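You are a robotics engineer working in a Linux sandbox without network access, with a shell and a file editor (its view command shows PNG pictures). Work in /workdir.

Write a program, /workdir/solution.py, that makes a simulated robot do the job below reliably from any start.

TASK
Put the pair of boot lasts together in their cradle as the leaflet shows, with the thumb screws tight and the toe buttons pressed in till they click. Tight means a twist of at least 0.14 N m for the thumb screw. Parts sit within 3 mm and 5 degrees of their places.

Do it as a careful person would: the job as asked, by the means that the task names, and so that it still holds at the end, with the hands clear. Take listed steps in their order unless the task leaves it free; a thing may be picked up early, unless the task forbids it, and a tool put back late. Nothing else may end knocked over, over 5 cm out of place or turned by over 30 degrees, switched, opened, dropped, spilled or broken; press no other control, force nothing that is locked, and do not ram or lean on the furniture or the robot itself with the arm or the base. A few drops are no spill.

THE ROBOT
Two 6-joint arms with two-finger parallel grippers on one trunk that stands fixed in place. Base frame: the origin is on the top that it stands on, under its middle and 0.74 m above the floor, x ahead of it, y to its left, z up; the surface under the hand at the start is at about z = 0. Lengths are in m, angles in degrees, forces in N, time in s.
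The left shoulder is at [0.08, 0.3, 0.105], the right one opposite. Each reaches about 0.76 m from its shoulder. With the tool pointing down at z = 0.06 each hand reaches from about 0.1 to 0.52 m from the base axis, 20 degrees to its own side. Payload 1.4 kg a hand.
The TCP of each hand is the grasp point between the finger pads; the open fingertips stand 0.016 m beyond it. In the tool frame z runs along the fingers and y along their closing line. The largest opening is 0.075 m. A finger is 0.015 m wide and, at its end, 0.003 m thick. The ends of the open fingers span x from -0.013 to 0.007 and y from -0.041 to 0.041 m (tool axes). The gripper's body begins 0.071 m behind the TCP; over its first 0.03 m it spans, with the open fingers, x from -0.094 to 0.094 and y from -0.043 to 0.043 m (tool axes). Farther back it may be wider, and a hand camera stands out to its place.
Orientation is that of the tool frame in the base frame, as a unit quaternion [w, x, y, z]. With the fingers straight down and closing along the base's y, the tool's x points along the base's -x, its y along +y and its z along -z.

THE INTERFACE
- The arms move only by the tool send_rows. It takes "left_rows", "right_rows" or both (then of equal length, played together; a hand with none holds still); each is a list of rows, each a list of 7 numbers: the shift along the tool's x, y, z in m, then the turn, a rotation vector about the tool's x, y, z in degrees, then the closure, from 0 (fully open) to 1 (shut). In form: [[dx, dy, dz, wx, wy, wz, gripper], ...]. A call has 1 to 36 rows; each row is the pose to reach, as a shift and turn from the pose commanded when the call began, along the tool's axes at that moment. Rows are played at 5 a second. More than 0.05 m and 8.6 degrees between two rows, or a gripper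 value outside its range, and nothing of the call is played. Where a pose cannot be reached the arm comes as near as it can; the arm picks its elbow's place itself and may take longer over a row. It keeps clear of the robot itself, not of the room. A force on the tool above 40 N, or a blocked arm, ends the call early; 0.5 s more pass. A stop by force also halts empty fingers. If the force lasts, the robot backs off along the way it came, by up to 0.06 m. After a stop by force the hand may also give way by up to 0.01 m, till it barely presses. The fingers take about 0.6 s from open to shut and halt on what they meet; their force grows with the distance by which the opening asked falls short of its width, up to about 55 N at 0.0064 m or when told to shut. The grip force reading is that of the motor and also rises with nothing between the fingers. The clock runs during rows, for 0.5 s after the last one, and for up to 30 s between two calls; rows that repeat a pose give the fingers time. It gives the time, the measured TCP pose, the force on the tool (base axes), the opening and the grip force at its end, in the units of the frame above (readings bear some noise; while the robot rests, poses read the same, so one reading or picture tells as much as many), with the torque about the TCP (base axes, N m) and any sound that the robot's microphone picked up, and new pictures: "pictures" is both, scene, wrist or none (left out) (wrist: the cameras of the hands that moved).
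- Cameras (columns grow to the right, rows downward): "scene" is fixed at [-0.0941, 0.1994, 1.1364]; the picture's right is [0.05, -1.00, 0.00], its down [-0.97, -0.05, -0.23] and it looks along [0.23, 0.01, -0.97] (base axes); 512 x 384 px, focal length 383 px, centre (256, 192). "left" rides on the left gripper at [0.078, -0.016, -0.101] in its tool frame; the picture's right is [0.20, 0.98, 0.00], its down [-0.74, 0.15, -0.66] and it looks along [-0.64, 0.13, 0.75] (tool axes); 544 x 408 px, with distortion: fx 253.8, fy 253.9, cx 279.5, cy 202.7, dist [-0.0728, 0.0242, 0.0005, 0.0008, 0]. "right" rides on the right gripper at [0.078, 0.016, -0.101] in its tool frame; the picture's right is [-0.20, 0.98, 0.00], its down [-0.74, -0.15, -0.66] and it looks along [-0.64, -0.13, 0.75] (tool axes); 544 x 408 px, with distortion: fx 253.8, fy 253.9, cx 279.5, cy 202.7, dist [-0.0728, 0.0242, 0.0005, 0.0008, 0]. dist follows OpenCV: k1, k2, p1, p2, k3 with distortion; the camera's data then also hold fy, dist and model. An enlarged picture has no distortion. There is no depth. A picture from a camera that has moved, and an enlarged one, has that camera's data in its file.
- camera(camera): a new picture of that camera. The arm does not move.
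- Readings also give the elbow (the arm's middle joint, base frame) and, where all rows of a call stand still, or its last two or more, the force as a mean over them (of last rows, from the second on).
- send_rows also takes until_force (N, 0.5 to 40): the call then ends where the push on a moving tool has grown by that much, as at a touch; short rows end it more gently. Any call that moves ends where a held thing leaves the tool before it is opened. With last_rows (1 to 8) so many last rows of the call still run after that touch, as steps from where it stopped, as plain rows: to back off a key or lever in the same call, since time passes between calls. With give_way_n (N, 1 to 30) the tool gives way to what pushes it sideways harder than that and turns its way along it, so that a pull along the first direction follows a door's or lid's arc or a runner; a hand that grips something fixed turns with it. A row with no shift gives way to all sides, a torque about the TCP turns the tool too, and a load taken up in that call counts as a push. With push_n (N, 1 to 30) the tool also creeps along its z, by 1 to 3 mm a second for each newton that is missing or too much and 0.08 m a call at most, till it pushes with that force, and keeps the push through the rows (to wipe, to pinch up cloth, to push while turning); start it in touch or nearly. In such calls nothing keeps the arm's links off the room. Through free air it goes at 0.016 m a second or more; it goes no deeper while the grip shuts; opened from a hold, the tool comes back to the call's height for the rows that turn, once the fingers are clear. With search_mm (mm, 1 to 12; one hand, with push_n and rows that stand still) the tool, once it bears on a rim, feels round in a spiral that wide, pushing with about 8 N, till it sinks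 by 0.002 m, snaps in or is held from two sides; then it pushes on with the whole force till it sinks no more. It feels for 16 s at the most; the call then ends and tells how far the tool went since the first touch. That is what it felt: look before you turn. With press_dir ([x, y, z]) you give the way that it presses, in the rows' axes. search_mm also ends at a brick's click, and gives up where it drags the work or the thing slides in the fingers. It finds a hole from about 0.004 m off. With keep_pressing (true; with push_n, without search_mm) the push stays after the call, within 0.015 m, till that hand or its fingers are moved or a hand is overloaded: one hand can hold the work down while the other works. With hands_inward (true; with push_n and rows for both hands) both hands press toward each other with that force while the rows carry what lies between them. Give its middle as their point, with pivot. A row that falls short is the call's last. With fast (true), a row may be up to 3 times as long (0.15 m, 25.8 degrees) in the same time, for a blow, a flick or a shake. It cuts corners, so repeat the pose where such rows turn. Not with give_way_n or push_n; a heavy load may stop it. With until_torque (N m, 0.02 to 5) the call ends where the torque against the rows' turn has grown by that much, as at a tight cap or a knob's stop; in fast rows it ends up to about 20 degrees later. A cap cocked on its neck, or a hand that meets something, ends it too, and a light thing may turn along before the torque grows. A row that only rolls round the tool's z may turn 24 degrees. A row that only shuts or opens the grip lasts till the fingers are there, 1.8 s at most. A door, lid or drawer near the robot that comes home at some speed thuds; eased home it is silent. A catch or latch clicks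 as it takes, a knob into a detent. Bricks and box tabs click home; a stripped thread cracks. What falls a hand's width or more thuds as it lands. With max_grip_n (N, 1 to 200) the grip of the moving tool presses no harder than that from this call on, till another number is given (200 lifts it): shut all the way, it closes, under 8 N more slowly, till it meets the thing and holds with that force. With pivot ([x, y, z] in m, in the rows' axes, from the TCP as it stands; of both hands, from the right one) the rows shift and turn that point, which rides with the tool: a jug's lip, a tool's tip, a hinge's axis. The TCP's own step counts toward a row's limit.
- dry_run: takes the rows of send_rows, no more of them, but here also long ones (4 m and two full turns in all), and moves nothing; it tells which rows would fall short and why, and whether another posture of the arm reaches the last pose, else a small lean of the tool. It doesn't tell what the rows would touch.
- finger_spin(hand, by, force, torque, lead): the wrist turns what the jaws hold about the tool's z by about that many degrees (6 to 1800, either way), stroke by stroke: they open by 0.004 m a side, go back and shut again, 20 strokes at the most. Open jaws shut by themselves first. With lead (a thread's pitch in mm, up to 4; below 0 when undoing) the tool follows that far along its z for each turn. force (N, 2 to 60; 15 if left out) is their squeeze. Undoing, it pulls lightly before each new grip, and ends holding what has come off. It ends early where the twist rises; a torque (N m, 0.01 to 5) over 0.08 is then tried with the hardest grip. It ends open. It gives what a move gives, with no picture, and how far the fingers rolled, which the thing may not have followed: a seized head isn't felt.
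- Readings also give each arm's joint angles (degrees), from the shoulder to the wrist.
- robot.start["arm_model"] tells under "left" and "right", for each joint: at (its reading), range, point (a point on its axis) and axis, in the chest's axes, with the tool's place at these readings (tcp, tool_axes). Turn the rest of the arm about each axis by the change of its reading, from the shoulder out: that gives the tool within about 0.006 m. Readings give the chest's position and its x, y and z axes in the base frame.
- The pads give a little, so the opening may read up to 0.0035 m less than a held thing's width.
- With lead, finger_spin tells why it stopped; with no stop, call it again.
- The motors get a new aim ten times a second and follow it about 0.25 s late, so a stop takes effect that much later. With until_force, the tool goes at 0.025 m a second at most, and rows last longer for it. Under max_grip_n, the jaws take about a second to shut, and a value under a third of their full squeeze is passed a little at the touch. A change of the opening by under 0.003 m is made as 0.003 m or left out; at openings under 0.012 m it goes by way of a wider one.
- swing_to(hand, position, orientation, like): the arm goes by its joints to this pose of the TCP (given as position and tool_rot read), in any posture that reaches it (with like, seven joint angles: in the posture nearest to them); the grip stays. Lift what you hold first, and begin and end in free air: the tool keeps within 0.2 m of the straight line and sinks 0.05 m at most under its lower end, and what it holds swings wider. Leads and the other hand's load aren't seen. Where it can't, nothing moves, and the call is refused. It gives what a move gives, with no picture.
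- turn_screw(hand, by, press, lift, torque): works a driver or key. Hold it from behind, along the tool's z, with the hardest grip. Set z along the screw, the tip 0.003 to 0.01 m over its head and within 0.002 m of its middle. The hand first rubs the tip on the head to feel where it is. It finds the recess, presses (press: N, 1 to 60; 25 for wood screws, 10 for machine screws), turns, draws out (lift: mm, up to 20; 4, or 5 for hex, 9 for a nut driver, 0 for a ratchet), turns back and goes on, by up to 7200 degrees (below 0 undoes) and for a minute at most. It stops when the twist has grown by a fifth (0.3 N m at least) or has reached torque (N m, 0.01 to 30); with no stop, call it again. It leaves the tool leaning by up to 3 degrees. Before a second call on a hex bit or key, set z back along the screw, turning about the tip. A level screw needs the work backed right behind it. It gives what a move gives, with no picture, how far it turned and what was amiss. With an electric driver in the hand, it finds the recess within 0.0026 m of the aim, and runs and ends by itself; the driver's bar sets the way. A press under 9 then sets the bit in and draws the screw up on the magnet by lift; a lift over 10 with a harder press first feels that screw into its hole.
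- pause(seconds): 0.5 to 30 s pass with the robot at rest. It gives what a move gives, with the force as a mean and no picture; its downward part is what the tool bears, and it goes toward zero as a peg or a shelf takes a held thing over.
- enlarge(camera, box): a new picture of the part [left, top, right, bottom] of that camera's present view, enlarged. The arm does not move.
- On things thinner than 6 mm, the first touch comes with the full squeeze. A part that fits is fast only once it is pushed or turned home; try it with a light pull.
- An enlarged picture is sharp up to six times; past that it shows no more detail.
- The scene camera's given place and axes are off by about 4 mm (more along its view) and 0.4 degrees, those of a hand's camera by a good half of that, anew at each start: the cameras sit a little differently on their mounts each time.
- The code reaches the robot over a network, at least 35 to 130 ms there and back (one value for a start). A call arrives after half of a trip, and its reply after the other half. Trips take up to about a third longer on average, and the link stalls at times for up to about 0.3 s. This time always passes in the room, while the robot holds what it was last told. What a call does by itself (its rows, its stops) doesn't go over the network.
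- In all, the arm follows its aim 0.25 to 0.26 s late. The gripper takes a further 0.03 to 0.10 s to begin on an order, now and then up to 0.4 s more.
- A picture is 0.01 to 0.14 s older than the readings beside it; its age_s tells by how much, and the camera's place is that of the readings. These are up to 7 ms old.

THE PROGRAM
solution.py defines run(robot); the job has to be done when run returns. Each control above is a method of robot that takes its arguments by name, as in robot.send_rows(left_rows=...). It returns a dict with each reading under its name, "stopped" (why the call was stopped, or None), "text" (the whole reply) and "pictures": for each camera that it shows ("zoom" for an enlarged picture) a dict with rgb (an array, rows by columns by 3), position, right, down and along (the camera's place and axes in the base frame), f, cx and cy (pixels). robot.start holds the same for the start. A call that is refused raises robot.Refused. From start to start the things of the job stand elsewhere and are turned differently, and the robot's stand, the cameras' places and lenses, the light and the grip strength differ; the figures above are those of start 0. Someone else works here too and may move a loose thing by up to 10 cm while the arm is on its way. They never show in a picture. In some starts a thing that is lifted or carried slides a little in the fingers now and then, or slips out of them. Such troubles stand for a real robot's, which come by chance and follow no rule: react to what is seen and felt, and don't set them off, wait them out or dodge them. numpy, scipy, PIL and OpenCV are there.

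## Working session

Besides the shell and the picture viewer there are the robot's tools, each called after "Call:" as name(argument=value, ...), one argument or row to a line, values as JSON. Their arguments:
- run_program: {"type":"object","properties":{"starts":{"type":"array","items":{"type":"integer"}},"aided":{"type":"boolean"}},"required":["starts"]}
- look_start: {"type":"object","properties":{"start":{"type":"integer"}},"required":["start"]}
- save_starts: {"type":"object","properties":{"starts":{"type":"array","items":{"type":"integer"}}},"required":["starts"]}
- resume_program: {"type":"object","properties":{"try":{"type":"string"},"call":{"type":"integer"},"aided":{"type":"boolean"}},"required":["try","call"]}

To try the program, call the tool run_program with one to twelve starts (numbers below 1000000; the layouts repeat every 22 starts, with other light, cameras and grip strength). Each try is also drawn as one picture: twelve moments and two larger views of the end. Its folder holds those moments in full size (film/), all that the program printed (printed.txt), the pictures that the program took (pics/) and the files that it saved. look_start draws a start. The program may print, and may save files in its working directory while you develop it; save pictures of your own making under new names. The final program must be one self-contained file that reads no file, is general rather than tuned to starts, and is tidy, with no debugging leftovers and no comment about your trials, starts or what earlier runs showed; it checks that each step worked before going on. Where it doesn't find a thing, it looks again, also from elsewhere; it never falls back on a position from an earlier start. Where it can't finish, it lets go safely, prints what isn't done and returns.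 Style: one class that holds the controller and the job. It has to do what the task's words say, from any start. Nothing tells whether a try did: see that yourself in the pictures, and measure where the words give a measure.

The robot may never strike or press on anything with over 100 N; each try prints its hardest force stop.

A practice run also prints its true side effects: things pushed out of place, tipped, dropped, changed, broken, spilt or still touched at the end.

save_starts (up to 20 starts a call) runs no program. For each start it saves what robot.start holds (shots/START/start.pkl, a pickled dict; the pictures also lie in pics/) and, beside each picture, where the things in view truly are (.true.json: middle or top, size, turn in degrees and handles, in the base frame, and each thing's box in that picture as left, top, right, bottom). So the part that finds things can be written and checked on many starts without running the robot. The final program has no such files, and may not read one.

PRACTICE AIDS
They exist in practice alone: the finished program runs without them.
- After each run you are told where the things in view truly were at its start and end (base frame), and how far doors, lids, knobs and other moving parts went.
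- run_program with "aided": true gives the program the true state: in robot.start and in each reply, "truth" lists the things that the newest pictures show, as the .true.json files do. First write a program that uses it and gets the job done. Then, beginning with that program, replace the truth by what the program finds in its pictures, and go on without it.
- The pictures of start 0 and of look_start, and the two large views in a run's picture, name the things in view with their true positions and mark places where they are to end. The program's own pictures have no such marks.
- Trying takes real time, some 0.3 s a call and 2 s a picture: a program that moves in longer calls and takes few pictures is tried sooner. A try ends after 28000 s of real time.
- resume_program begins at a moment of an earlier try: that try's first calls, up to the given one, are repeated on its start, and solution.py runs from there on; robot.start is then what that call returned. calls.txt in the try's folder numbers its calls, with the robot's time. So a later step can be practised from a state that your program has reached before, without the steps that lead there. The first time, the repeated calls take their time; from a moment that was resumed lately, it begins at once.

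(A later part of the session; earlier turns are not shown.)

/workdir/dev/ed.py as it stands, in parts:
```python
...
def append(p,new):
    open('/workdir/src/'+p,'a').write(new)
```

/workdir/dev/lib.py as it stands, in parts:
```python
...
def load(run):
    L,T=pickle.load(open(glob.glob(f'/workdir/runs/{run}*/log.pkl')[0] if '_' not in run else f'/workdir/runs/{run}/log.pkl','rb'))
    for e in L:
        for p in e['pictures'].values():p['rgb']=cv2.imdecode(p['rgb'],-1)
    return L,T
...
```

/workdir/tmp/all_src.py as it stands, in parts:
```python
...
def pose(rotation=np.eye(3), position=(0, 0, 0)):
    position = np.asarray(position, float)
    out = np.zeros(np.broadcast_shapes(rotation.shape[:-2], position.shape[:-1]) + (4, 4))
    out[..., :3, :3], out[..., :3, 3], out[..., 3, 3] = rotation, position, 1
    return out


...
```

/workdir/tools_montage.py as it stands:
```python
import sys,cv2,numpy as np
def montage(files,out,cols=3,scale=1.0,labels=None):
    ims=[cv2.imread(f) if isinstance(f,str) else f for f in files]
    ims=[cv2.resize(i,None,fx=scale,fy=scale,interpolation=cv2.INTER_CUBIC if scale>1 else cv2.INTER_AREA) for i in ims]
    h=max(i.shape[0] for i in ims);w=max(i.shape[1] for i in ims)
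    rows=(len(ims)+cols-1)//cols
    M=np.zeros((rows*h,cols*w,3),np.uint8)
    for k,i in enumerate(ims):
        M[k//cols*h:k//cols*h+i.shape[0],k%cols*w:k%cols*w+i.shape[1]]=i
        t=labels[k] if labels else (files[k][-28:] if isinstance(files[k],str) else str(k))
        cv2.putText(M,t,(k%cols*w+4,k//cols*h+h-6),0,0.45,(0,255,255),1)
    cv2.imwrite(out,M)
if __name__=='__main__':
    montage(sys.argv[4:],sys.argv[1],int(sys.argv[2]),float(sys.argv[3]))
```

```bash
cd /workdir/dev; export OMP_NUM_THREADS=1 OPENBLAS_NUM_THREADS=1; cat > t42.py <<'EOF'
from lib import *
CR={7:(.285,.13),29:(.285,.13),51:(.285,.13),23:(.335,.38),59:(.285,.33),46:(.335,.18),47:(.285,.23),53:(.335,.03),54:(.335,.28),56:(.335,.28),57:(.335,.28),60:(.335,.38)}
for s,c in CR.items():
    fs=sorted(glob.glob(f'/workdir/runs/036_start{s}/J_*.pkl'),key=lambda f:int(f.split('_')[-1][:-4]));out=[]
    for f in fs[::3]+fs[-1:]:
        D=pickle.load(open(f,'rb'));C=D['cradle'];sd=np.sqrt(np.diag(D['doubt'])[C.slot])
        out.append('%s %.1f±%.1f'%(((C.pose[:2,3]-c)*1e3).round(1),np.degrees(np.arctan2(C.pose[1,0],C.pose[0,0])),sd[1]*1e3))
    print(s,' | '.join(out),'thimble' ,[ (p.pose[:2,3]*1e3).round() for p in pickle.load(open(fs[0],'rb'))['parts'][8:10] if p.pose is not None and s in(7,29,51)])
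EOF
python3 t42.py
```

```text
7 [-0.3  5.9] -0.7±0.8 | [0.3 5.7] -0.7±0.4 | [0.5 6. ] -0.7±0.2 | [0.4 5.9] -0.6±0.2 | [0.3 5.9] -0.6±0.2 | [0.3 5.9] -0.6±0.2 thimble [array([97., 82.]), array([ -6., 320.])]
29 [-0.5 -0.1] -0.1±0.8 | [ 0.1 -0.1] -0.1±0.3 | [0. 0.] -0.2±0.2 | [ 0.1 -0.2] -0.2±0.2 | [ 0.2 -0.2] -0.3±0.2 thimble [array([-15., 309.]), array([97., 74.])]
51 [-1.2  1.4] -0.1±0.8 | [-1.   1.1] -0.2±0.4 | [-1.   1.2] -0.2±0.2 | [-1.   0.9] -0.2±0.2 | [-1.   0.8] -0.1±0.2 thimble [array([96., 76.]), array([-16., 310.])]
23 [-1.1  0.9] 0.1±1.1 | [-1.1  0.8] -0.0±0.4 | [-1.4  0.7] 0.0±0.2 | [-1.4  0.5] -0.1±0.2 | [-1.5  0.5] -0.0±0.2 thimble []
59 [2.7 2.3] -0.4±1.0 | [2.7 1.9] -0.4±0.3 | [2.6 1.9] -0.3±0.2 | [2.6 1.7] -0.3±0.2 | [2.5 1.7] -0.2±0.2 thimble []
46 [ 1.  -0.8] 0.2±0.9 | [ 0.9 -0.9] 0.2±0.4 | [ 0.8 -0.9] 0.3±0.2 | [ 0.7 -0.8] 0.3±0.2 | [ 0.7 -0.9] 0.3±0.2 thimble []
47 [1.9 1.9] -0.2±0.9 | [1.5 1. ] -0.2±0.3 | [1.4 0.9] -0.1±0.2 | [1.4 0.8] -0.1±0.2 | [1.4 0.8] -0.1±0.2 thimble []
53 [ 2.4 -0.7] 0.2±0.8 | [ 0.8 -0.2] 0.1±0.4 | [ 1.6 -0.5] -0.1±0.2 | [ 1.8 -0.8] -0.1±0.2 | [ 1.8 -0.8] -0.1±0.2 thimble []
54 [0.2 0.1] 0.0±1.0 | [0.2 0.1] 0.0±0.3 | [0.3 0.1] 0.0±0.2 | [0.3 0.1] -0.0±0.2 | [0.3 0.2] -0.1±0.2 thimble []
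56 [0.3 0.3] 0.2±0.7 | [ 1.  -0.2] 0.1±0.3 | [ 0.9 -0. ] 0.1±0.2 | [ 0.9 -0.2] 0.1±0.2 | [ 0.8 -0.1] 0.0±0.2 thimble []
57 [ 1.6 -8.1] 0.0±0.9 | [ 1.8 -7.7] 0.0±0.3 | [ 1.9 -7.8] 0.0±0.2 | [ 1.9 -8. ] -0.0±0.2 | [ 1.8 -8. ] -0.1±0.2 thimble []
60 [-1.4  3.3] -0.7±1.1 | [-1.5  3. ] -0.8±0.4 | [-1.4  3.1] -0.8±0.2 | [-1.5  3. ] -0.8±0.2 | [-1.5  2.9] -0.8±0.2 thimble []
```

```bash
cd /workdir; cp -r src tmp/src_036; wc -l src/*.py; ls dev | head -100; ls runs | tail -20
```

```text
   202 src/a_kin.py
   289 src/b_shapes.py
   322 src/c_vision.py
   125 src/c_wgrasp.py
   273 src/d_state.py
   249 src/e_motion.py
   481 src/f_search.py
   134 src/g_plan.py
   429 src/h_handle.py
   171 src/i_job.py
  2675 total
base.py
bz.py
c.py
cal1.pkl
cal1.py
cal2.py
cal3.pkl
cal3.py
data.py
e.py
e1.py
e2.py
e3.py
e4.py
e5.py
e6.py
e7.py
ed.py
f.sh
final.py
fit1.pkl
fit1.py
g1.py
g2.py
g3.py
g4.py
kin.py
l.sh
lay.py
lib.py
mk.sh
mock.py
rec.py
rp.py
shapes.py
show.py
t.py
t10.py
t11.py
t12.py
t13.py
t14.py
t15.py
t16.py
t17.py
t18.py
t19.py
t2.py
t20.py
t21.py
t22.py
t23.py
t24.py
t25.py
t26.py
t27.py
t28.py
t29.py
t3.py
t30.py
t31.py
t32.py
t33.py
t34.py
t35.py
t36.py
t37.py
t38.py
t39.py
t4.py
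t40.py
t41.py
t42.py
t5.py
t6.py
t7.py
t8.py
t9.py
tm.py
tm2.py
tr.py
v.py
vis0.py
x1.py
x10.py
x11.py
x12.py
x13.py
x2.py
x3.py
x4.py
x5.py
x6.py
x7.py
x8.py
x9.py
034_start31
034_start33
034_start36
034_start37
034_start40
034_start41
034_start48
035_start7
036_start23
036_start29
036_start46
036_start47
036_start51
036_start53
036_start54
036_start56
036_start57
036_start59
036_start60
036_start7
```

```bash
cd /workdir; cat src/h_handle.py
```

```text
    # ------------------------------------------------------------------------------- taking and leaving

    def inspect(self, arm, part, others=(), marks=np.zeros((0, 3))):
        """Measure a part closely, together with other things and marks near it; false if it doesn't show."""
        def enlarged():
            points = np.r_[apply(self.world_pose(part), part.shape.sparse), marks]
            close = self.zoom(view, points) if part.kind in PROFILES else None
            return close is not None and part.name in self.track(close, [part, *others])

        view = self.observe(arm)
        seen = part.pose is not None and (enlarged() or part.name in view.seen)
        if not seen and part.pose is not None:
            if part.holder and part.kind != 'button':
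                self.unsettle(part, 10)
            fit = self.measure(view, part, 3 if part.holder else 7, 7)
            seen = self.convincing(view, part, fit) and fit.share > 0.5
            if seen:
                self.loosen(part, 5, 1 if part.holder and part.kind == 'button' else 7)
                self.absorb(view, part, fit)
                enlarged()
        return seen and part.pose is not None

    def miss(self, arm, goal, points):
        """How far points given in the tool frame are from where the goal puts them; height counts for less."""
        return norm((apply(self.tool(arm), points) - apply(goal, points)) * [1, 1, 0.6]).max()

    def settle(self, arm, goal, points, tolerance, tries=3):
        """Steer to a pose, and again till the readings tell that the points have got there."""
        for _ in range(tries):
            if self.miss(arm, goal, points) > tolerance and not self.steer(arm, goal):
                return False
        return self.miss(arm, goal, points) < 5 * MM

    def reach(self, arm, goal, then):
        """Travel to a tool pose, leaning where the arm needs that, if the tool can go on from there to another."""
        postures = self.postures(arm, blend(self.leaned(arm, goal[None])[0], then, np.linspace(0, 1, 5)))
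        return self.travel(arm, postures[0], onward=postures[1:])

    def withdraw(self, arm, back=0.0, up=0.0):
        """Move the tool back along its fingers or straight up by so many millimetres."""
        goal = shift(0, 0, up * MM) @ self.tool(arm) @ shift(0, 0, -back * MM)
        return self.steer(arm, self.leaned(arm, goal[None]), 0.07, 0.4)

    def shun(self, arm, tool):
        """Keep later plans away from a tool pose that has failed."""
        arm.barred += [q for q in self.postures(arm, tool[None]) if np.isfinite(q).all()]

    def lose(self, part):
        """Give up what was known of a part's place, except where to begin the search."""
        if part.pose is not None:
            part.last_seen = self.world_pose(part)[:3, 3]
        if part.holder:
            part.holder.held = None
        part.pose, part.holder, part.seated, part.done, self.views = None, None, False, False, []

    def snagged(self, arm):
        """Whether a fingertip has come down on a thing that the map shows close by; that spot is then avoided."""
        tips = apply(self.tool(arm), grid([1.5 * MM], np.multiply((1, -1), arm.opening / 2 + 2 * MM), [16 * MM]))
        distances = cKDTree(self.clutter_points()[:, :2]).query(tips[:, :2])[0]
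        if arm.load < LIGHT_TOUCH or distances.min() > 0.025 or self.daring == DARING[-1]:
            return False
        self.log('snagged', arm.load, tips[distances.argmin()] / MM, distances / MM)
        self.snags += list(tips[distances.argmin()] + circle(0, 0, 0, 3) * MM)
        return True

    def approach(self, arm, part, grasp, hold):
        """Bring the fingers by sight to a grasp on a part; false if they can't or the part isn't where it was."""
        thought = part.pose
        self.set_opening(arm, min(arm.opening, hold.opening * MM))
        if not self.reach(arm, part.pose @ grasp @ shift(0, 0, -hold.back * MM), part.pose @ grasp):
            self.shun(arm, thought @ grasp)
            return False
        self.set_opening(arm, hold.opening * MM)
        if not part.seated:
            self.loosen(part, (1.5, 1.5, 0.2), (0.1, 0.1, 2))
        seen = self.inspect(arm, part) or part.seated and part.kind == 'button'
        if not seen and part.pose is not None and self.withdraw(arm, up=LIFT):
            seen = self.inspect(arm, part)
            self.withdraw(arm, up=-LIFT * seen)
        if not seen:
            self.shun(arm, thought @ grasp)
            self.lose(part)
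            return False
        if norm(apply(part.pose, part.shape.sparse) - apply(thought, part.shape.sparse)).max() > 0.008:
            return False
        if self.steer(arm, self.leaned(arm, (part.pose @ grasp @ shift(0, 0, -0.02))[None])):
            self.inspect(arm, part)
            tolerance = (1.5 if part.kind in BLOCKS else 0.9) * MM
            there = part.pose is not None and self.settle(arm, part.pose @ grasp, np.array([[0, 0, 0.014]]), tolerance)
            if not self.snagged(arm) and there:
                return True
        self.shun(arm, thought @ grasp)
        self.withdraw(arm, hold.back)
        return False

    def pick(self, arm, part, grasp, hold):
        """Take a part and lift it; false if the fingers didn't get it."""
        if not self.approach(arm, part, grasp, hold):
            return False
        held = inverse(self.tool(arm)) @ part.pose
        self.set_opening(arm, 0.0)
        self.log('closed', part.name, arm.opening, to_twist(grasp @ held))
        if arm.opening < (EMPTY if part.kind in BLOCKS else 0.6 * hold.width * MM):
            self.set_opening(arm, hold.opening * MM)
            self.withdraw(arm, hold.back)
            self.lose(part)
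            return False
        if part.kind in PROFILES and hold.across:
            squared = from_twist(np.r_[0, 0, 0, np.cross([0, held[1, 2], 0], held[:3, 2])]) @ held
            self.put(part, pose(squared[:3, :3], held[:3, 3] * [1, 0, 1]), (1.2, 0.4, 1.2), (1, 2, 1), arm)
        else:
            self.put(part, held, 2, 2.5, arm)
        arm.held, arm.hold, part.seated, self.latched = part, hold, False, False
        self.withdraw(arm, up=LIFT)
        return self.still_held(arm)

    def still_held(self, arm):
        """Whether the fingers still feel the part that they took; if not, it has to be found again."""
        if arm.held and arm.opening < EMPTY:
            self.log('slipped', arm.held.name, self.world_pose(arm.held)[:3, 3])
            self.lose(arm.held)
        return arm.held is not None

    def let_go(self, arm):
        """Ease off, open the fingers round the held part and draw them back.

        If a rim hems them in they rise first, and a finger that lies under the part slides out level.
        """
        part, shut = arm.held, arm.opening
        place = self.world_pose(part)
        self.steer(arm, self.tool(arm), learn=0)
        self.set_opening(arm, arm.hold.opening * MM)
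        for _ in range(4):
            if arm.opening < min(shut + 5 * MM, (arm.hold.opening - 2) * MM):
                self.log('hemmed', arm.opening)
                self.set_opening(arm, 0.0)
                self.steer(arm, shift(0, 0, 2 * MM) @ self.tool(arm), learn=0)
                self.set_opening(arm, arm.hold.opening * MM)
        arm.held = None
        self.put(part, place, 1.5, 2)
        tool = self.tool(arm)
        if part.kind in BLOCKS and abs(tool[2, 1]) > 0.7:
            self.steer(arm, shift(*-0.04 * unit(tool[:3, 2] * [1, 1, 0])) @ tool, learn=0)
        self.withdraw(arm, arm.hold.back, 6 * (part.kind in PROFILES))

    def carry(self, arm, goals, above, costs):
        """Carry the held part over the cheapest of some poses that can be reached; gives its index or None."""
        for _ in range(6):
            if not self.still_held(arm):
                break
            for self.daring in [daring for daring in DARING if daring >= self.daring]:
                self.clutter = None
                prices = costs(self.room(arm), inverse(arm.held.pose)[None])[:, 0]
                if np.isfinite(prices).any():
                    break
            else:
                break
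            tool = goals[prices.argmin()] @ inverse(arm.held.pose)
            if self.reach(arm, shift(*above) @ tool, tool):
                return prices.argmin()
            if self.still_held(arm):
                self.shun(arm, tool)
        return None

    def set_down(self, arm, part, leaving):
        """Leave the held part on the table, at whichever of some places is best."""
        spins = spins_of(part, leaving.places[:200], 7.5)
        poses, dislikes = spins.reshape(-1, 4, 4), np.repeat(leaving.costs[:200], spins.shape[1])[:, None]
        chosen = self.carry(arm, poses, (0, 0, LIFT * MM),
                            lambda room, grasps: self.table_costs(arm, room, arm.hold, poses, grasps) + dislikes)
        if chosen is None:
            return
        place = poses[chosen]
        self.unsettle(part, 3)
        self.inspect(arm, part)
        for height in (7, 0.5):
            if self.still_held(arm):
                self.steer(arm, shift(0, 0, height * MM) @ place @ inverse(part.pose), learn=0.6 * (height > 1))
        if self.still_held(arm):
            self.let_go(arm)
            level_place = shift(*part.pose[:2, 3], place[2, 3]) @ pose(place[:3, :3])
            self.put(part, level_place, (2, 2, 0.3), (0.2, 0.2, 3) if part.kind in BLOCKS else (1, 1, 8))
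            stays = np.allclose(leaving.places, leaving.rests) and (part.kind in PROFILES or place[2, 2] > 0.99)
            if not stays or not self.inspect(arm, part):
                self.lose(part)
                self.observe(arm)

    # ------------------------------------------------------------------------------- fitting

    def beneath(self, part):
        """The cradle and the seated blocks of the last that a part belongs to."""
        return [self.cradle] + [other for other in self.parts if other.seated and other.side == part.side
                                and other.kind in BLOCKS and other is not part]

    def insert(self, arm, part):
        """Carry the held part to its seat, aim it by sight, lower it in and let go; false if it hasn't gone in."""
        handling, attitudes = HANDLING[part.kind], attitudes_of(part)[0]

        def goal(offset):
            return self.seat(part) @ shift(*(offset + aside) * MM) @ attitudes[chosen] @ inverse(part.pose)

        low, aside = np.add(handling.stages[-1], (0, 0, handling.slack)) * MM, np.zeros(3)
        chosen = self.carry(arm, self.seat(part) @ shift(*low) @ attitudes,
                            self.seat(part)[:3, :3] @ (np.multiply(handling.approach[0], MM) - low),
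                            lambda room, grasps: self.seating_costs(arm, room, part, grasps))
        if chosen is None:
            return False
        for attempt in range(7):
            aside = (attempt > 1) * 1.2 * turn(Z, 100 * attempt - 110)[:3, 0]
            self.unsettle(part, 6 if attempt and part.kind != 'button' else 1.5)
            if not self.aim(arm, part, goal, handling.approach[1:] * (attempt == 0) + handling.approach[-1:] * 2):
                break
            if self.lower(arm, part, goal, feel=attempt > 0 and part.kind == 'button'):
                self.let_go(arm)
                return True
            if not self.still_held(arm) or not self.steer(arm, goal(handling.approach[-1]), learn=0):
                break
        if self.still_held(arm):
            self.shun(arm, goal(handling.stages[-1]))
            self.steer(arm, self.leaned(arm, goal(handling.approach[0])[None]))
        return False

    def aim(self, arm, part, goal, offsets):
        """Bring the held part by sight to these offsets from its seat; false if it is lost or the arm falls short."""
        handling, bottom = HANDLING[part.kind], part.shape.sparse[:, 2].min()
        foot = part.shape.sparse[part.shape.sparse[:, 2] < bottom + 0.005]
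        mouth = circle(0, 0, bottom / MM + handling.depth, 14) * MM
        self.loosen_last(part.side, (0.6, 0.6, 0.1), (0.1, 0.1, 0.3))
        for block in self.beneath(part)[1:]:
            if block.kind in (handling.by[0], handling.toward[0]):
                self.loosen(block, (0.3, 0.3, 0.05), (0.05, 0.05, 0.2))
        for offset in offsets:
            if self.still_held(arm):
                self.inspect(arm, part, self.beneath(part), apply(self.seat(part), mouth))
            if not self.still_held(arm):
                return False
            self.log('aim', part.name, round(self.miss(arm, goal(offset), apply(part.pose, foot)) / MM, 1), [n[0] + n.split()[-1][0] for n in self.views[-1].seen] if self.views else '')
            if not self.settle(arm, goal(offset), apply(part.pose, foot), 0.7 * MM):
                return False
        return self.still_held(arm)

    def lower(self, arm, part, goal, feel):
        """Lower the held part stage by stage, feeling round for the hole if need be; false where it stays above."""
        handling = HANDLING[part.kind]

        def lag(lead=0.0):
            heights = np.stack([self.tool(arm), goal(offset)]) @ part.pose @ [lead, 0, 0, 1]
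            return (heights[0, 2] - heights[1, 2]) / MM + min(offset[2], 0) - 25 * lead

        for offset in handling.stages:
            self.steer(arm, goal(offset), 0.025, 0)
            if self.still_held(arm) and handling.slack < lag() < handling.slack + 3.5:
                self.steer(arm, goal(np.subtract(offset, (0, 0, lag() + 1))), 0.025, 0)
            if feel and self.still_held(arm) and lag() > handling.slack:
                self.log('feel')
                self.push_down(arm, 8, 5, search_mm=3)
                if self.still_held(arm):
                    self.steer(arm, goal(offset), 0.025, 0)
            entering = part.kind == 'heel' and offset is handling.stages[1]
            if entering and self.still_held(arm):
                self.unsettle(part, 3)
                self.inspect(arm, part, self.beneath(part))
            if not self.still_held(arm):
                return False
            self.log('stage', offset, to_twist(inverse(self.seat(part)) @ self.world_pose(part)) / np.r_[[MM] * 3, [DEGREE] * 3])
            if lag(0.06 * entering) > handling.slack:
                return False
        return True

    def push_down(self, arm, force, rows, **options):
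        """Press straight down with a force, and ease off again."""
        reply = self.send(arm, np.stack([arm.command] * rows), push_n=force, press_dir=(-arm.command[2, :3]).tolist(),
                          **options)
        self.log('pushed', force, reply.get('heard'), self.tool(arm)[:3, 3] / MM, reply[arm.name + '_wrist_force'])
        self.resync(arm)
        return reply

    def check_button(self, arm, button, too_high=False):
        """Look how a button lies in its socket: upright, which gets the benefit of the doubt, leaning or overturned."""
        self.loosen_last(button.side, (1.5, 1.5, 0.2), (0.1, 0.1, 0.5))
        self.put(button, self.seat(button), 1, 2)
        view = self.photograph(arm)
        self.track(view, self.beneath(button))
        close = self.zoom(view, apply(self.seat(button), 1.6 * button.shape.sparse))
        if close:
            self.track(close, self.beneath(button)[1:2])
        askew = np.stack([shift(out * MM, 0, up * MM) @ turn(Y, tilt) for out, up, tilt in BUTTON_ASKEW])
        askew = np.concatenate(turn(Z, np.arange(0, 360, 30))[:, None] @ askew)
        places = self.seat(button) @ np.r_[turn(X, [0, 180]), askew]
        fits = [self.try_at(close or view, button, place, 1, 4 if index else 1.5) for index, place in enumerate(places)]
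        scores = np.array([(fit.matched - 0.3).sum() / np.sqrt(fit.count) if fit else -9 for fit in fits])
        self.log('lean', scores[:2], scores[2::2].max(), scores[3::2].max())
        scores[0] += -np.inf if too_high else 1.5
        self.put(button, places[scores.argmax()], 1, 3)
        button.seated = scores.argmax() == 0

    def in_seat(self, part):
        off, block = inverse(self.seat(part)) @ part.pose, part.kind in BLOCKS
        return (norm(off[:2, 3]) < 3 * MM and off[2, 3] < (2.5 + 1.5 * HANDLING[part.kind].proud + (not block)) * MM
                and off[2, 2] > np.cos((2.5 if block else 12) * DEGREE))

    def check_seated(self, arm, part):
        """Look, if need be from a second place, whether a part that was let go lies in its seat."""
        if part.kind == 'button':
            return self.check_button(arm, part)
        released = self.seat(part) if part.pose is None else part.pose
        for again in (False, True):
            if again and not self.withdraw(arm, up=LIFT):
                break
            if part.kind in PROFILES:
                self.put(part, self.seat(part) @ shift(0, 0, HANDLING[part.kind].proud * MM), (0.7, 0.7, 3), 2)
            else:
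                part.seated = flush = part.kind == 'instep'
                self.put(part, level(released, self.seat(part)[2, 3]), 0.8 if flush else 1.5, 0.4 if flush else 1.2)
            seen = self.inspect(arm, part, self.beneath(part))
            self.log('seated?', part.name, seen and to_twist(inverse(self.seat(part)) @ part.pose) / np.r_[[MM] * 3, [DEGREE] * 3])
            part.seated = seen and self.in_seat(part)
            if part.seated:
                break
        if not seen:
            self.lose(part)
        elif part.seated and part.kind in BLOCKS:
            self.put(part, level(part.pose, self.seat(part)[2, 3]), (0.7, 0.7, 0.2), (0.15, 0.15, 0.7))

    # ------------------------------------------------------------------------------- fastening

    def stances(self, part, spot, leans, hold):
        """Grasps round a seated part that have it at a spot in the tool frame: by arm, lean and clockwise heading."""
        self.put(part, pose(position=part.pose[:3, 3]), (0.7, 0.7, 1), 1)
        grasps = turn(Z, np.arange(0, -360, -10)) @ DOWN @ turn(Y, leans)[:, None] @ shift(*np.negative(spot) * MM)
        costs = [self.stance_costs(arm, self.room(arm, without=part, parked=True), part.pose @ grasps, hold, 0, 0)
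                 + 0.7 * (arm is not self.busy) for arm in self.arms]
        return grasps, np.array(costs) + np.abs(leans)[:, None] / 15

    def stands_proud(self, arm, part):
        """By how many millimetres a seated turned part is seen to stand above its final place; NaN if unseen."""
        self.put(part, self.seat(part) @ shift(0, 0, HANDLING[part.kind].proud / 2 * MM), (0.7, 0.7, 2), 1.5)
        if not self.inspect(arm, part, self.beneath(part)):
            return np.nan
        self.log('proud', part.name, (part.pose[:3, 3] - self.seat(part)[:3, 3]) / MM)
        return (part.pose[2, 3] - self.seat(part)[2, 3]) / MM

    def widest_sweep(self, screw, hold):
        """The arm that can turn a seated screw farthest in one stroke and the grasps along that stroke, or None."""
        grasps, costs = self.stances(screw, (1, 0, 13), np.array([0, -8, 8, -16, 16, -24, 24]), hold)
        headings = (np.arange(36)[:, None] + np.arange(23)) % 36
        worst = np.maximum.accumulate(costs[:, :, headings], -1)
        merits = np.log(np.arange(23) + 0.01) - 0.15 * worst
        arm, lean, first, steps = np.unravel_index(merits.argmax(), merits.shape)
        return (self.arms[arm], grasps[lean, headings[first, :steps + 1]]) if steps >= 4 else None

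    def swivel(self, arm, screw, grasps, speed, sink=0.0, **options):
        """Turn the hand about a screw through a series of grasps, going down by so much on the way."""
        if len(grasps) < 2:
            return {'complete': True, 'stopped': None}
        tools = shift(0, 0, np.linspace(0, -sink, len(grasps))) @ pose(position=screw.pose[:3, 3]) @ grasps
        postures = self.postures(arm, tools)
        if np.isnan(postures).any():
            return {'complete': False, 'stopped': None}
        return self.follow(arm, [postures], speed, 0 if options else 0.6, **options)

    def turn_down(self, arm, screw, grasps, hold):
        """Turn a screw stroke by stroke: quickly and lightly till it binds, then twice slowly up to the twist."""
        here, bound, turned, pads = len(grasps) // 2, 0, 0, np.array([[0, 0, 0.013]])
        while turned < 3000:
            firm = bound or turned > 2200
            first = max(0, here - 5) if firm else 0
            if not self.swivel(arm, screw, grasps[first:here + 1][::-1], 0.2)['complete']:
                return False
            if turned < 500 or firm:
                self.loosen(screw, (0.3, 0.3, 0.5), 0.1)
                self.inspect(arm, screw, self.beneath(screw))
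            self.settle(arm, pose(position=screw.pose[:3, 3]) @ grasps[first], pads, 1.5 * MM)
            self.set_opening(arm, 0.0, max_grip_n=200 if firm else 15)
            gripped, stroke = arm.opening > 0.015, grasps[first:first + 6] if firm else grasps
            reply = gripped and self.swivel(arm, screw, stroke, 0.01 if firm else 0.2, len(stroke) * PITCH / 20 * MM,
                                            until_torque=TWIST if firm else 0.08)
            here = norm(rotation_vector(inverse(pose(position=screw.pose[:3, 3]) @ grasps) @ self.tool(arm))).argmin()
            self.log('stroke', firm, turned, here - first, arm.opening, reply and (reply['stopped'], reply[arm.name + '_wrist_torque'], reply[arm.name + '_wrist_force']), (self.tool(arm) @ [0, 0, 0.013, 1] - screw.pose[:, 3])[:3] / MM, (screw.pose - self.seat(screw))[2, 3] / MM)
            self.set_opening(arm, hold.opening * MM, max_grip_n=200)
            held_back = gripped and 'torque' in (reply['stopped'] or '')
            if not held_back and not (gripped and reply['complete']):
                return False
            bound, turned = held_back * (max(bound, firm) + 1), turned + 10 * max(here - first, 3)
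            if bound == 3:
                return True
            sunk = screw.pose[2, 3] - (here - first) * PITCH / 36 * MM
            screw.pose[2, 3] = max(sunk, self.seat(screw)[2, 3])
        return False

    def tighten(self, screw):
        """Turn a seated screw down by its head; true if it has stood the twist and its head is seen to be down."""
        hold = Record(opening=32, back=35)
        sweep = self.widest_sweep(screw, hold)
        if sweep is None:
            return False
        arm, grasps = sweep
        self.employ(arm)
        self.log('over', screw.name, arm.name, len(grasps))
        if not screw.seated or not self.approach(arm, screw, grasps[len(grasps) // 2], hold):
            return False
        tight = self.turn_down(arm, screw, grasps, hold)
        self.withdraw(arm, hold.back)
        return not self.stands_proud(arm, screw) > 3 and tight

    def press(self, button):
        """Press a seated button with the shut fingertips, harder each time, till it clicks."""
        hold = Record(opening=0, back=35)
        grasps, costs = self.stances(button, (1.5, 0, 25), np.array([0, -8, 8, -16, 16, -24, 24]), hold)
        arm, *best = np.unravel_index(costs.argmin(), costs.shape)
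        arm, grasp = self.arms[arm], grasps[tuple(best)]
        if self.latched or np.isinf(costs.min()):
            return self.latched
        self.employ(arm)
        self.log('over', button.name, arm.name, costs.min())
        if not button.seated or not self.approach(arm, button, grasp, hold):
            return False
        for force in PUSHES:
            if not self.latched:
                self.push_down(arm, force, 12)
        proud = (self.tool(arm) @ inverse(grasp) - self.seat(button))[2, 3] / MM
        self.log('pressed', self.latched, proud)
        self.withdraw(arm, hold.back)
        if not self.latched and proud < -8:
            self.lose(button)
        elif not self.latched:
            self.check_button(arm, button, too_high=proud > 2)
        return self.latched
```

```bash
cd /workdir; cat src/i_job.py src/g_plan.py
```

```text
    # ------------------------------------------------------------------------------- the job

    def find(self, part):
        """Search for a missing part, first round where it was last seen."""
        distances = norm(PLACES[:, :2] - (self.cradle.pose[:3, 3] if part.last_seen is None else part.last_seen)[:2])
        self.unsearched = np.maximum(self.unsearched, ramp(distances, 0.2, 0.12) * (part.last_seen is not None))
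        self.dismissed = []
        likely = ramp(distances, 0.65, 0.45) if part.last_seen is None else 0.02 + ramp(distances, 0.2, 0.1)
        self.search(likely, lambda: part.pose is not None)
        return part.pose is not None

    def look_round(self, part):
        """Look from close by at whatever seems to hem a part in."""
        spot = part.pose[:3, 3].copy()
        near = norm(CELLS[..., :2] - spot[:2]) < 0.13
        arm = min(self.arms, key=lambda arm: norm(shoulder(arm.side) - spot) + 0.1 * (arm is not self.busy))
        self.employ(arm)
        self.scan(arm, layers(ROOM_LEVELS)[:, near].reshape(-1, 3), lambda: 0.02 + ~self.clear[:, near].ravel(), 4,
                  around=spot)

    def next_move(self, part, aside):
        """Plan a move. If none is good, look closer, and then allow for the map making small things too tall."""
        self.clutter, self.daring = None, 0.0
        for arm in self.arms:
            offset = (part.pose[:3, 3] - shoulder(arm.side))[:2]
            arm.parked = PARKED[arm.name] + BOW * (offset[0] < 0 and norm(offset) < 0.14)
        move = self.plan(part, aside)
        if move is None or move.cost > 14:
            self.look_round(part)
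            for self.daring in DARING:
                self.clutter = None
                move = self.plan(part, aside) if part.pose is not None else None
                if move and move.cost < HOPELESS:
                    break
        if move and (move.arm is not self.busy or move.arm.sightings < 2):
            self.employ(move.arm)
            move = self.plan(part, aside) if part.pose is not None else None
        return move

    def carry_out(self, move, part):
        """Make one move with a part: to its seat if that can be done, else to a better place on the table."""
        arm = move.arm
        self.employ(arm)
        source, inserted = part.pose, False
        if source is not None and self.pick(arm, part, move.grasp, move.hold):
            self.inspect(arm, part)
            self.log('in hand', to_twist(move.grasp @ part.pose) / np.r_[[MM] * 3, [DEGREE] * 3])
            if move.leaving:
                self.set_down(arm, part, move.leaving)
            else:
                inserted = self.insert(arm, part)
        if inserted or part.pose is None and part.kind != 'instep' and norm(
                (part.last_seen - self.seat(part)[:3, 3])[:2]) < 10 * MM:
            self.check_seated(arm, part)
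        self.put_away(arm)
        if self.still_held(arm):
            self.set_down(arm, part, Record(places=source[None], rests=source[None], costs=[0]))

    def put_away(self, arm):
        """Set down on clear table whatever a hand still holds."""
        for height in (0, 4, 10):
            for leaving in self.leavings(arm.held) if self.still_held(arm) else []:
                leaving.places = shift(0, 0, height * MM) @ leaving.places
                self.set_down(arm, arm.held, leaving)
                if not self.still_held(arm):
                    return
                arm.barred = []

    def in_the_way(self, part):
        """Whether a small part lies on the cradle, or so near it that the lasts would hem it in."""
        outside = (np.abs(apply(inverse(self.cradle.pose) @ part.pose, part.shape.points)[:, :2]) - PLATE * MM).max(1)
        if part.kind in BLOCKS or part.seated or outside.min() > 0.06:
            return False
        rooms = [self.room(arm, without=part, parked=True, later=True) for arm in self.arms]
        return outside.min() < 0.005 or all(self.takes(arm, room, part, part.holds[0]).costs.min() > 6
                                            for arm, room in zip(self.arms, rooms))

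    def bring(self, part, there, aside=False):
        """Move a part till it is there, finding it again whenever it is lost."""
        patience = 5 if aside else 12
        if part.endwise:
            self.lose(part)
        while not part.holder and (part.pose is not None or self.find(part)):
            if there():
                return True
            move = self.next_move(part, aside) if patience > 0 else None
            self.log('move', part.name, move and (move.arm.name, round(move.cost, 1), move.leaving and round(np.arccos(move.leaving.places[0, 2, 2]) / DEGREE), move.hold.opening, self.daring))
            if move:
                self.carry_out(move, part)
            elif part.pose is not None or patience <= 0:
                break
            patience -= 6 if move and move.cost > HOPELESS else 1
        return False

    def complete(self, part):
        """Seat a part, after clearing the cradle for it, and fasten it if it is a screw or a button."""
        self.latched = False
        for _ in range(3):
            for arm in self.arms:
                arm.barred, self.snags = [], []
                self.put_away(arm)
            if any(arm.held for arm in self.arms):
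                return
            for other in self.parts if part.kind in BLOCKS else []:
                if other.pose is not None and self.in_the_way(other):
                    self.bring(other, lambda: not self.in_the_way(other), aside=True)
            for _ in range(3):
                if part.done or not self.bring(part, lambda: part.seated):
                    break
                part.done = {'screw': self.tighten, 'button': self.press}.get(part.kind, bool)(part)
            if part.done or part.pose is None:
                return

    def begin(self):
        """Raise the arms and look the table over; false if there is no cradle."""
        for arm in self.arms:
            self.wake(arm)
        if not self.find_cradle():
            return False
        self.search(ramp(np.abs(PLACES[:, 1] - self.cradle.pose[1, 3]), 0.65, 0.45),
                    lambda: not self.missing(COLOURS), 1)
        self.surveyed = True
        return True

    def review(self):
        """Look the work over once more: a last that has left its pocket counts as not done."""
        for side in SIDES.values():
            self.loosen_last(side, (8, 3, 2), 1)
        marks = np.concatenate([apply(self.seat(part), part.shape.sparse[:12]) for part in self.parts])
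        self.scan(self.busy, marks, lambda: np.ones(len(marks)), 3)
        for fore in self.pair('fore'):
            self.log('review', fore.name, fore.seated and (fore.pose - self.seat(fore))[:3, 3] / MM)
            if fore.seated and norm((fore.pose - self.seat(fore))[:3, 3]) > 6 * MM:
                fore.seated = fore.done = False

    def assemble(self):
        """Go through the leaflet's steps; a part waits till the blocks under it are in."""
        for index, part in enumerate(self.parts):
            under = [other for other in self.parts[:index] if other.side == part.side and other.kind in BLOCKS]
            if not part.done and all(other.done for other in under):
                try:
                    self.complete(part)
                except self.robot.Refused:
                    self.resync(self.busy)
                self.log('DONE' if part.done else 'FAILED', part.name)

    def finish(self):
        """Let go of anything that is still held, as low as it will go, and take the hands clear."""
        for arm in self.arms:
            self.put_away(arm)
            if self.still_held(arm):
                height = apply(self.world_pose(arm.held), arm.held.shape.points)[:, 2].min()
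                self.steer(arm, shift(0, 0, -height) @ self.tool(arm), learn=0, until_force=6)
                self.let_go(arm)
        for arm in self.arms:
            self.park(arm)

    def work(self):
        if self.begin():
            for _ in range(2):
                self.assemble()
            self.review()
        self.finish()
        undone = [f'{part.name} ({"not fastened" if part.seated else "not in place"})'
                  for part in self.parts if not part.done]
        print('Not done: ' + ', '.join(undone) if undone else 'Both lasts are assembled in the cradle.')


def run(robot):
    LastAssembler(robot).work()

    # ------------------------------------------------------------------------------- planning

    def last_frame(self, kind, side):
        """The frame of a last as its seated block of that kind has it, or else as the cradle has it."""
        for part in self.pair(kind):
            if part.side == side and part.seated:
                return part.pose @ shift(*np.negative(ORIGINS[kind]) * MM)
        return self.cradle.pose @ shift(*np.r_[HEEL_IN_CRADLE, POCKET_FLOOR] * [MM, -side * MM, MM]) @ turn(Z, 180)

    def seat(self, part):
        """Where a part belongs, given how the parts before it lie."""
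        handling = HANDLING[part.kind]
        place, mark = (apply(self.last_frame(kind, part.side), np.array([[along * MM, 0, 0]]))[0]
                       for kind, along in (handling.by, handling.toward))
        heading = turn(Z, np.degrees(np.arctan2(place[1] - mark[1], place[0] - mark[0])))
        return shift(*place) @ heading @ shift(*np.subtract(ORIGINS[part.kind], (handling.by[1], 0, 0)) * MM)

    def stance_costs(self, arm, room, tools, hold, exact, rise):
        """How awkward it is to have the tool at each pose, back from it and above it; infinite if it can't be.

        Up to the exact height the tool has to keep its direction; farther off it may lean.
        """
        flat = tools.reshape(-1, 4, 4)
        spheres = hand_spheres(arm.side, hold.opening * MM)
        needed = np.r_[leeway(spheres) - self.daring / 9, [0.011] * sum(map(len, ARM_SPHERES.values())), 0]
        spare, (slack, guard, roll) = np.where(flat[:, 2, 2] < -0.2, 99.0, -99), np.ones((3, len(flat)))
        for up, back in dict.fromkeys([(0, 0), (exact, 0), (rise, 0), (0, hold.back)]):
            live = np.flatnonzero((spare > 3) & (slack > 0))
            there = shift(0, 0, up * MM) @ flat[live] @ shift(0, 0, -back * MM)
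            postures = self.postures(arm, self.leaned(arm, there) if up > exact or back else there)
            spare[live] = np.minimum(spare[live], self.within_limits(arm, postures))
            live, postures = live[spare[live] > 3], postures[spare[live] > 3]
            gaps = self.gaps(arm, postures, room, spheres) - needed
            roll[live] = np.maximum(roll[live], np.abs(postures[:, 4] - 90))
            slack[live], guard[live] = np.minimum(slack[live], gaps.min(1)), np.minimum(guard[live], gaps[:, -1])
        costs = 1.5 * np.exp(-abs(slack) / 0.003) + 2 * np.exp(-abs(spare - 3) / 5) + 0.6 * (1 + flat[:, 2, 2])
        costs += 4 * ramp(guard, 2.5 * GUARD_DOUBT, 0) + 1.5 * ramp(roll, 35, 70)
        return np.where((spare > 3) & (slack > 0), costs, np.inf).reshape(tools.shape[:-2])

    def table_costs(self, arm, room, hold, poses, grasps):
        """The cost of taking or leaving a part in each pose with each grasp."""
        return self.stance_costs(arm, room, poses[..., None, :, :] @ grasps, hold, 0, LIFT)

    def seating_costs(self, arm, room, part, grasps):
        """The cost of seating a part in each of its attitudes with each grasp."""
        handling, (attitudes, dislikes) = HANDLING[part.kind], attitudes_of(part)
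        low = handling.stages[-1][2] + handling.slack
        tools = (self.seat(part) @ shift(0, 0, low * MM) @ attitudes)[:, None] @ grasps
        costs = self.stance_costs(arm, room, tools, part.holds[0], *(handling.approach[i][2] - low for i in (-1, 0)))
        return costs + dislikes[:, None] + blindness(part, grasps)

    def spare_places(self, part, attitude, rest, dislike):
        """Poses in which a part may be let go on clear table, those in which it will rest, and their costs."""
        free = self.clear[0] & ~footprint(self.standing_points(part))
        free = cv2.distanceTransform(free.astype(np.uint8), cv2.DIST_L2, 3) * CELL
        spots = PLACES[(free[cells_under(PLACES)] > 0.03) & (PLACES[:, 0] < 0.5) & (PLACES[:, 0] > 0.02)]
        upright = part.kind in PROFILES and rest[2, 2] == 1
        spots = (pose(position=spots)[:, None] @ turn(Z, [0] if upright else np.arange(0, 360, 15))).reshape(-1, 4, 4)
        spots = self.random.permutation(spots)[:8000]
        margins = free[cells_under(apply(spots @ rest, part.shape.sparse))].min(1)
        chosen = np.flatnonzero(margins > 0.015)[:120 if upright else 1200]
        spots, costs = spots[chosen], dislike + 2 * np.exp((0.015 - margins[chosen]) / 0.02)
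        costs += 3 * ramp(spots[:, 0, 3], 0.15, 0) + norm((spots - self.world_pose(part))[:, :2, 3])
        return Record(places=spots @ lying(part, attitude, rest), rests=spots @ lying(part, rest, rest), costs=costs,
                      step=15 if upright else 180)

    def leavings(self, part):
        return (self.spare_places(part, turn(axis, tilt), turn(axis, rest), dislike)
                for axis, tilt, rest, dislike in LEAVINGS[part.kind])

    def takes(self, arm, room, part, hold):
        """For each grasp of a hold: the cheapest way to turn it about the part as that lies now, and its cost."""
        spins = spins_of(part, part.pose[None], 15 if hold is part.holds[0] else 5)[0]
        costs = self.table_costs(arm, room, hold, spins, hold.grasps)
        extra = hold.dislikes + 0.7 * (arm is not self.busy) + 3 * (hold is not part.holds[0])
        return Record(arm=arm, hold=hold, costs=costs.min(0) + extra, extra=extra,
                      grasps=inverse(part.pose) @ spins[costs.argmin(0)] @ hold.grasps)

    def plan(self, part, aside=False):
        """The next move of a part: an arm, a grasp, and a place to set it down, or none if it goes to its seat.

        A part that no grasp can take straight to its seat is set down where one can. Gives None if it can't be had.
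        """
        now, later = ({arm.name: self.room(arm, without=part, parked=True, later=when) for arm in self.arms}
                      for when in (False, aside))
        options, moves = [self.takes(arm, now[arm.name], part, part.holds[0]) for arm in self.arms], []
        for option in options:
            option.seating = self.seating_costs(option.arm, later[option.arm.name], part, option.hold.grasps).min(0)
            costs = option.costs + option.seating + np.where(aside, np.inf, 0)
            moves.append(Record(cost=costs.min(), arm=option.arm, hold=option.hold, leaving=None,
                                grasp=option.grasps[costs.argmin()]))
        others = [self.takes(arm, now[arm.name], part, hold) for arm in self.arms for hold in part.holds[1:]
                  if min(option.costs.min() for option in options) > 4 or min(move.cost for move in moves) > 14]
        for count, leaving in enumerate(self.leavings(part)):
            if min(move.cost for move in moves) > (14 if count else 6):
                moves += self.detours(part, leaving, now, options + others, later, options)
        if min(move.cost for move in moves) > HOPELESS and part.kind in BLOCKS and part.pose[2, 2] < 0.7:
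            releases = np.array([lying(part, turn(axis, tilt), np.eye(4)) for axis, tilt, *_ in LEAVINGS[part.kind]])
            for option in options + others:
                merits = steepness(option, releases)
                option.seating = np.where(merits > 0, 10 - 8 * merits, np.inf)
            leaving = self.spare_places(part, *[pose(part.pose[:3, :3])] * 2, 0)
            moves += self.detours(part, leaving, now, options + others, now, options + others)
        move = min(moves, key=lambda move: move.cost)
        return move if np.isfinite(move.cost) else None

    def detours(self, part, leaving, now, firsts, later, seconds):
        """For each first option the best move that sets a part down, counting in the best second one from there."""
        def usable(option, costs, places):
            merits = steepness(option, spins_of(part, places[:1], leaving.step)[0])
            possible = np.flatnonzero((merits > 0) & np.isfinite(costs))
            return sorted(possible, key=lambda i: costs[i] - 2 * merits[i])[:12]

        def through(option, costs, places, rooms):
            arm, hold, cheapest = option.arm, option.hold, usable(option, costs, places)
            table, spins = np.full((len(places), len(costs)), np.inf), spins_of(part, places, leaving.step)
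            table[:, cheapest] = self.table_costs(arm, rooms[arm.name], hold, spins, hold.grasps[cheapest]).min(1)
            return table + costs

        firsts = [option for option in firsts if len(leaving.places) and usable(option, option.costs, leaving.places)]
        if not firsts:
            return []
        onward = np.min([through(option, option.seating + option.extra, leaving.rests, later).min(1)
                         for option in seconds], 0)
        moves = []
        for option in sorted(firsts, key=lambda option: option.costs.min())[:6]:
            costs = through(option, option.costs, leaving.places, now)
            costs += (1 + leaving.costs + np.minimum(onward, HOPELESS))[:, None]
            place, grasp = np.unravel_index(costs.argmin(), costs.shape)
            chosen = Record(places=leaving.places[[place]], rests=leaving.rests[[place]], costs=[0])
            moves.append(Record(cost=costs.min(), arm=option.arm, hold=option.hold, grasp=option.grasps[grasp],
                                leaving=chosen))
        return moves
```

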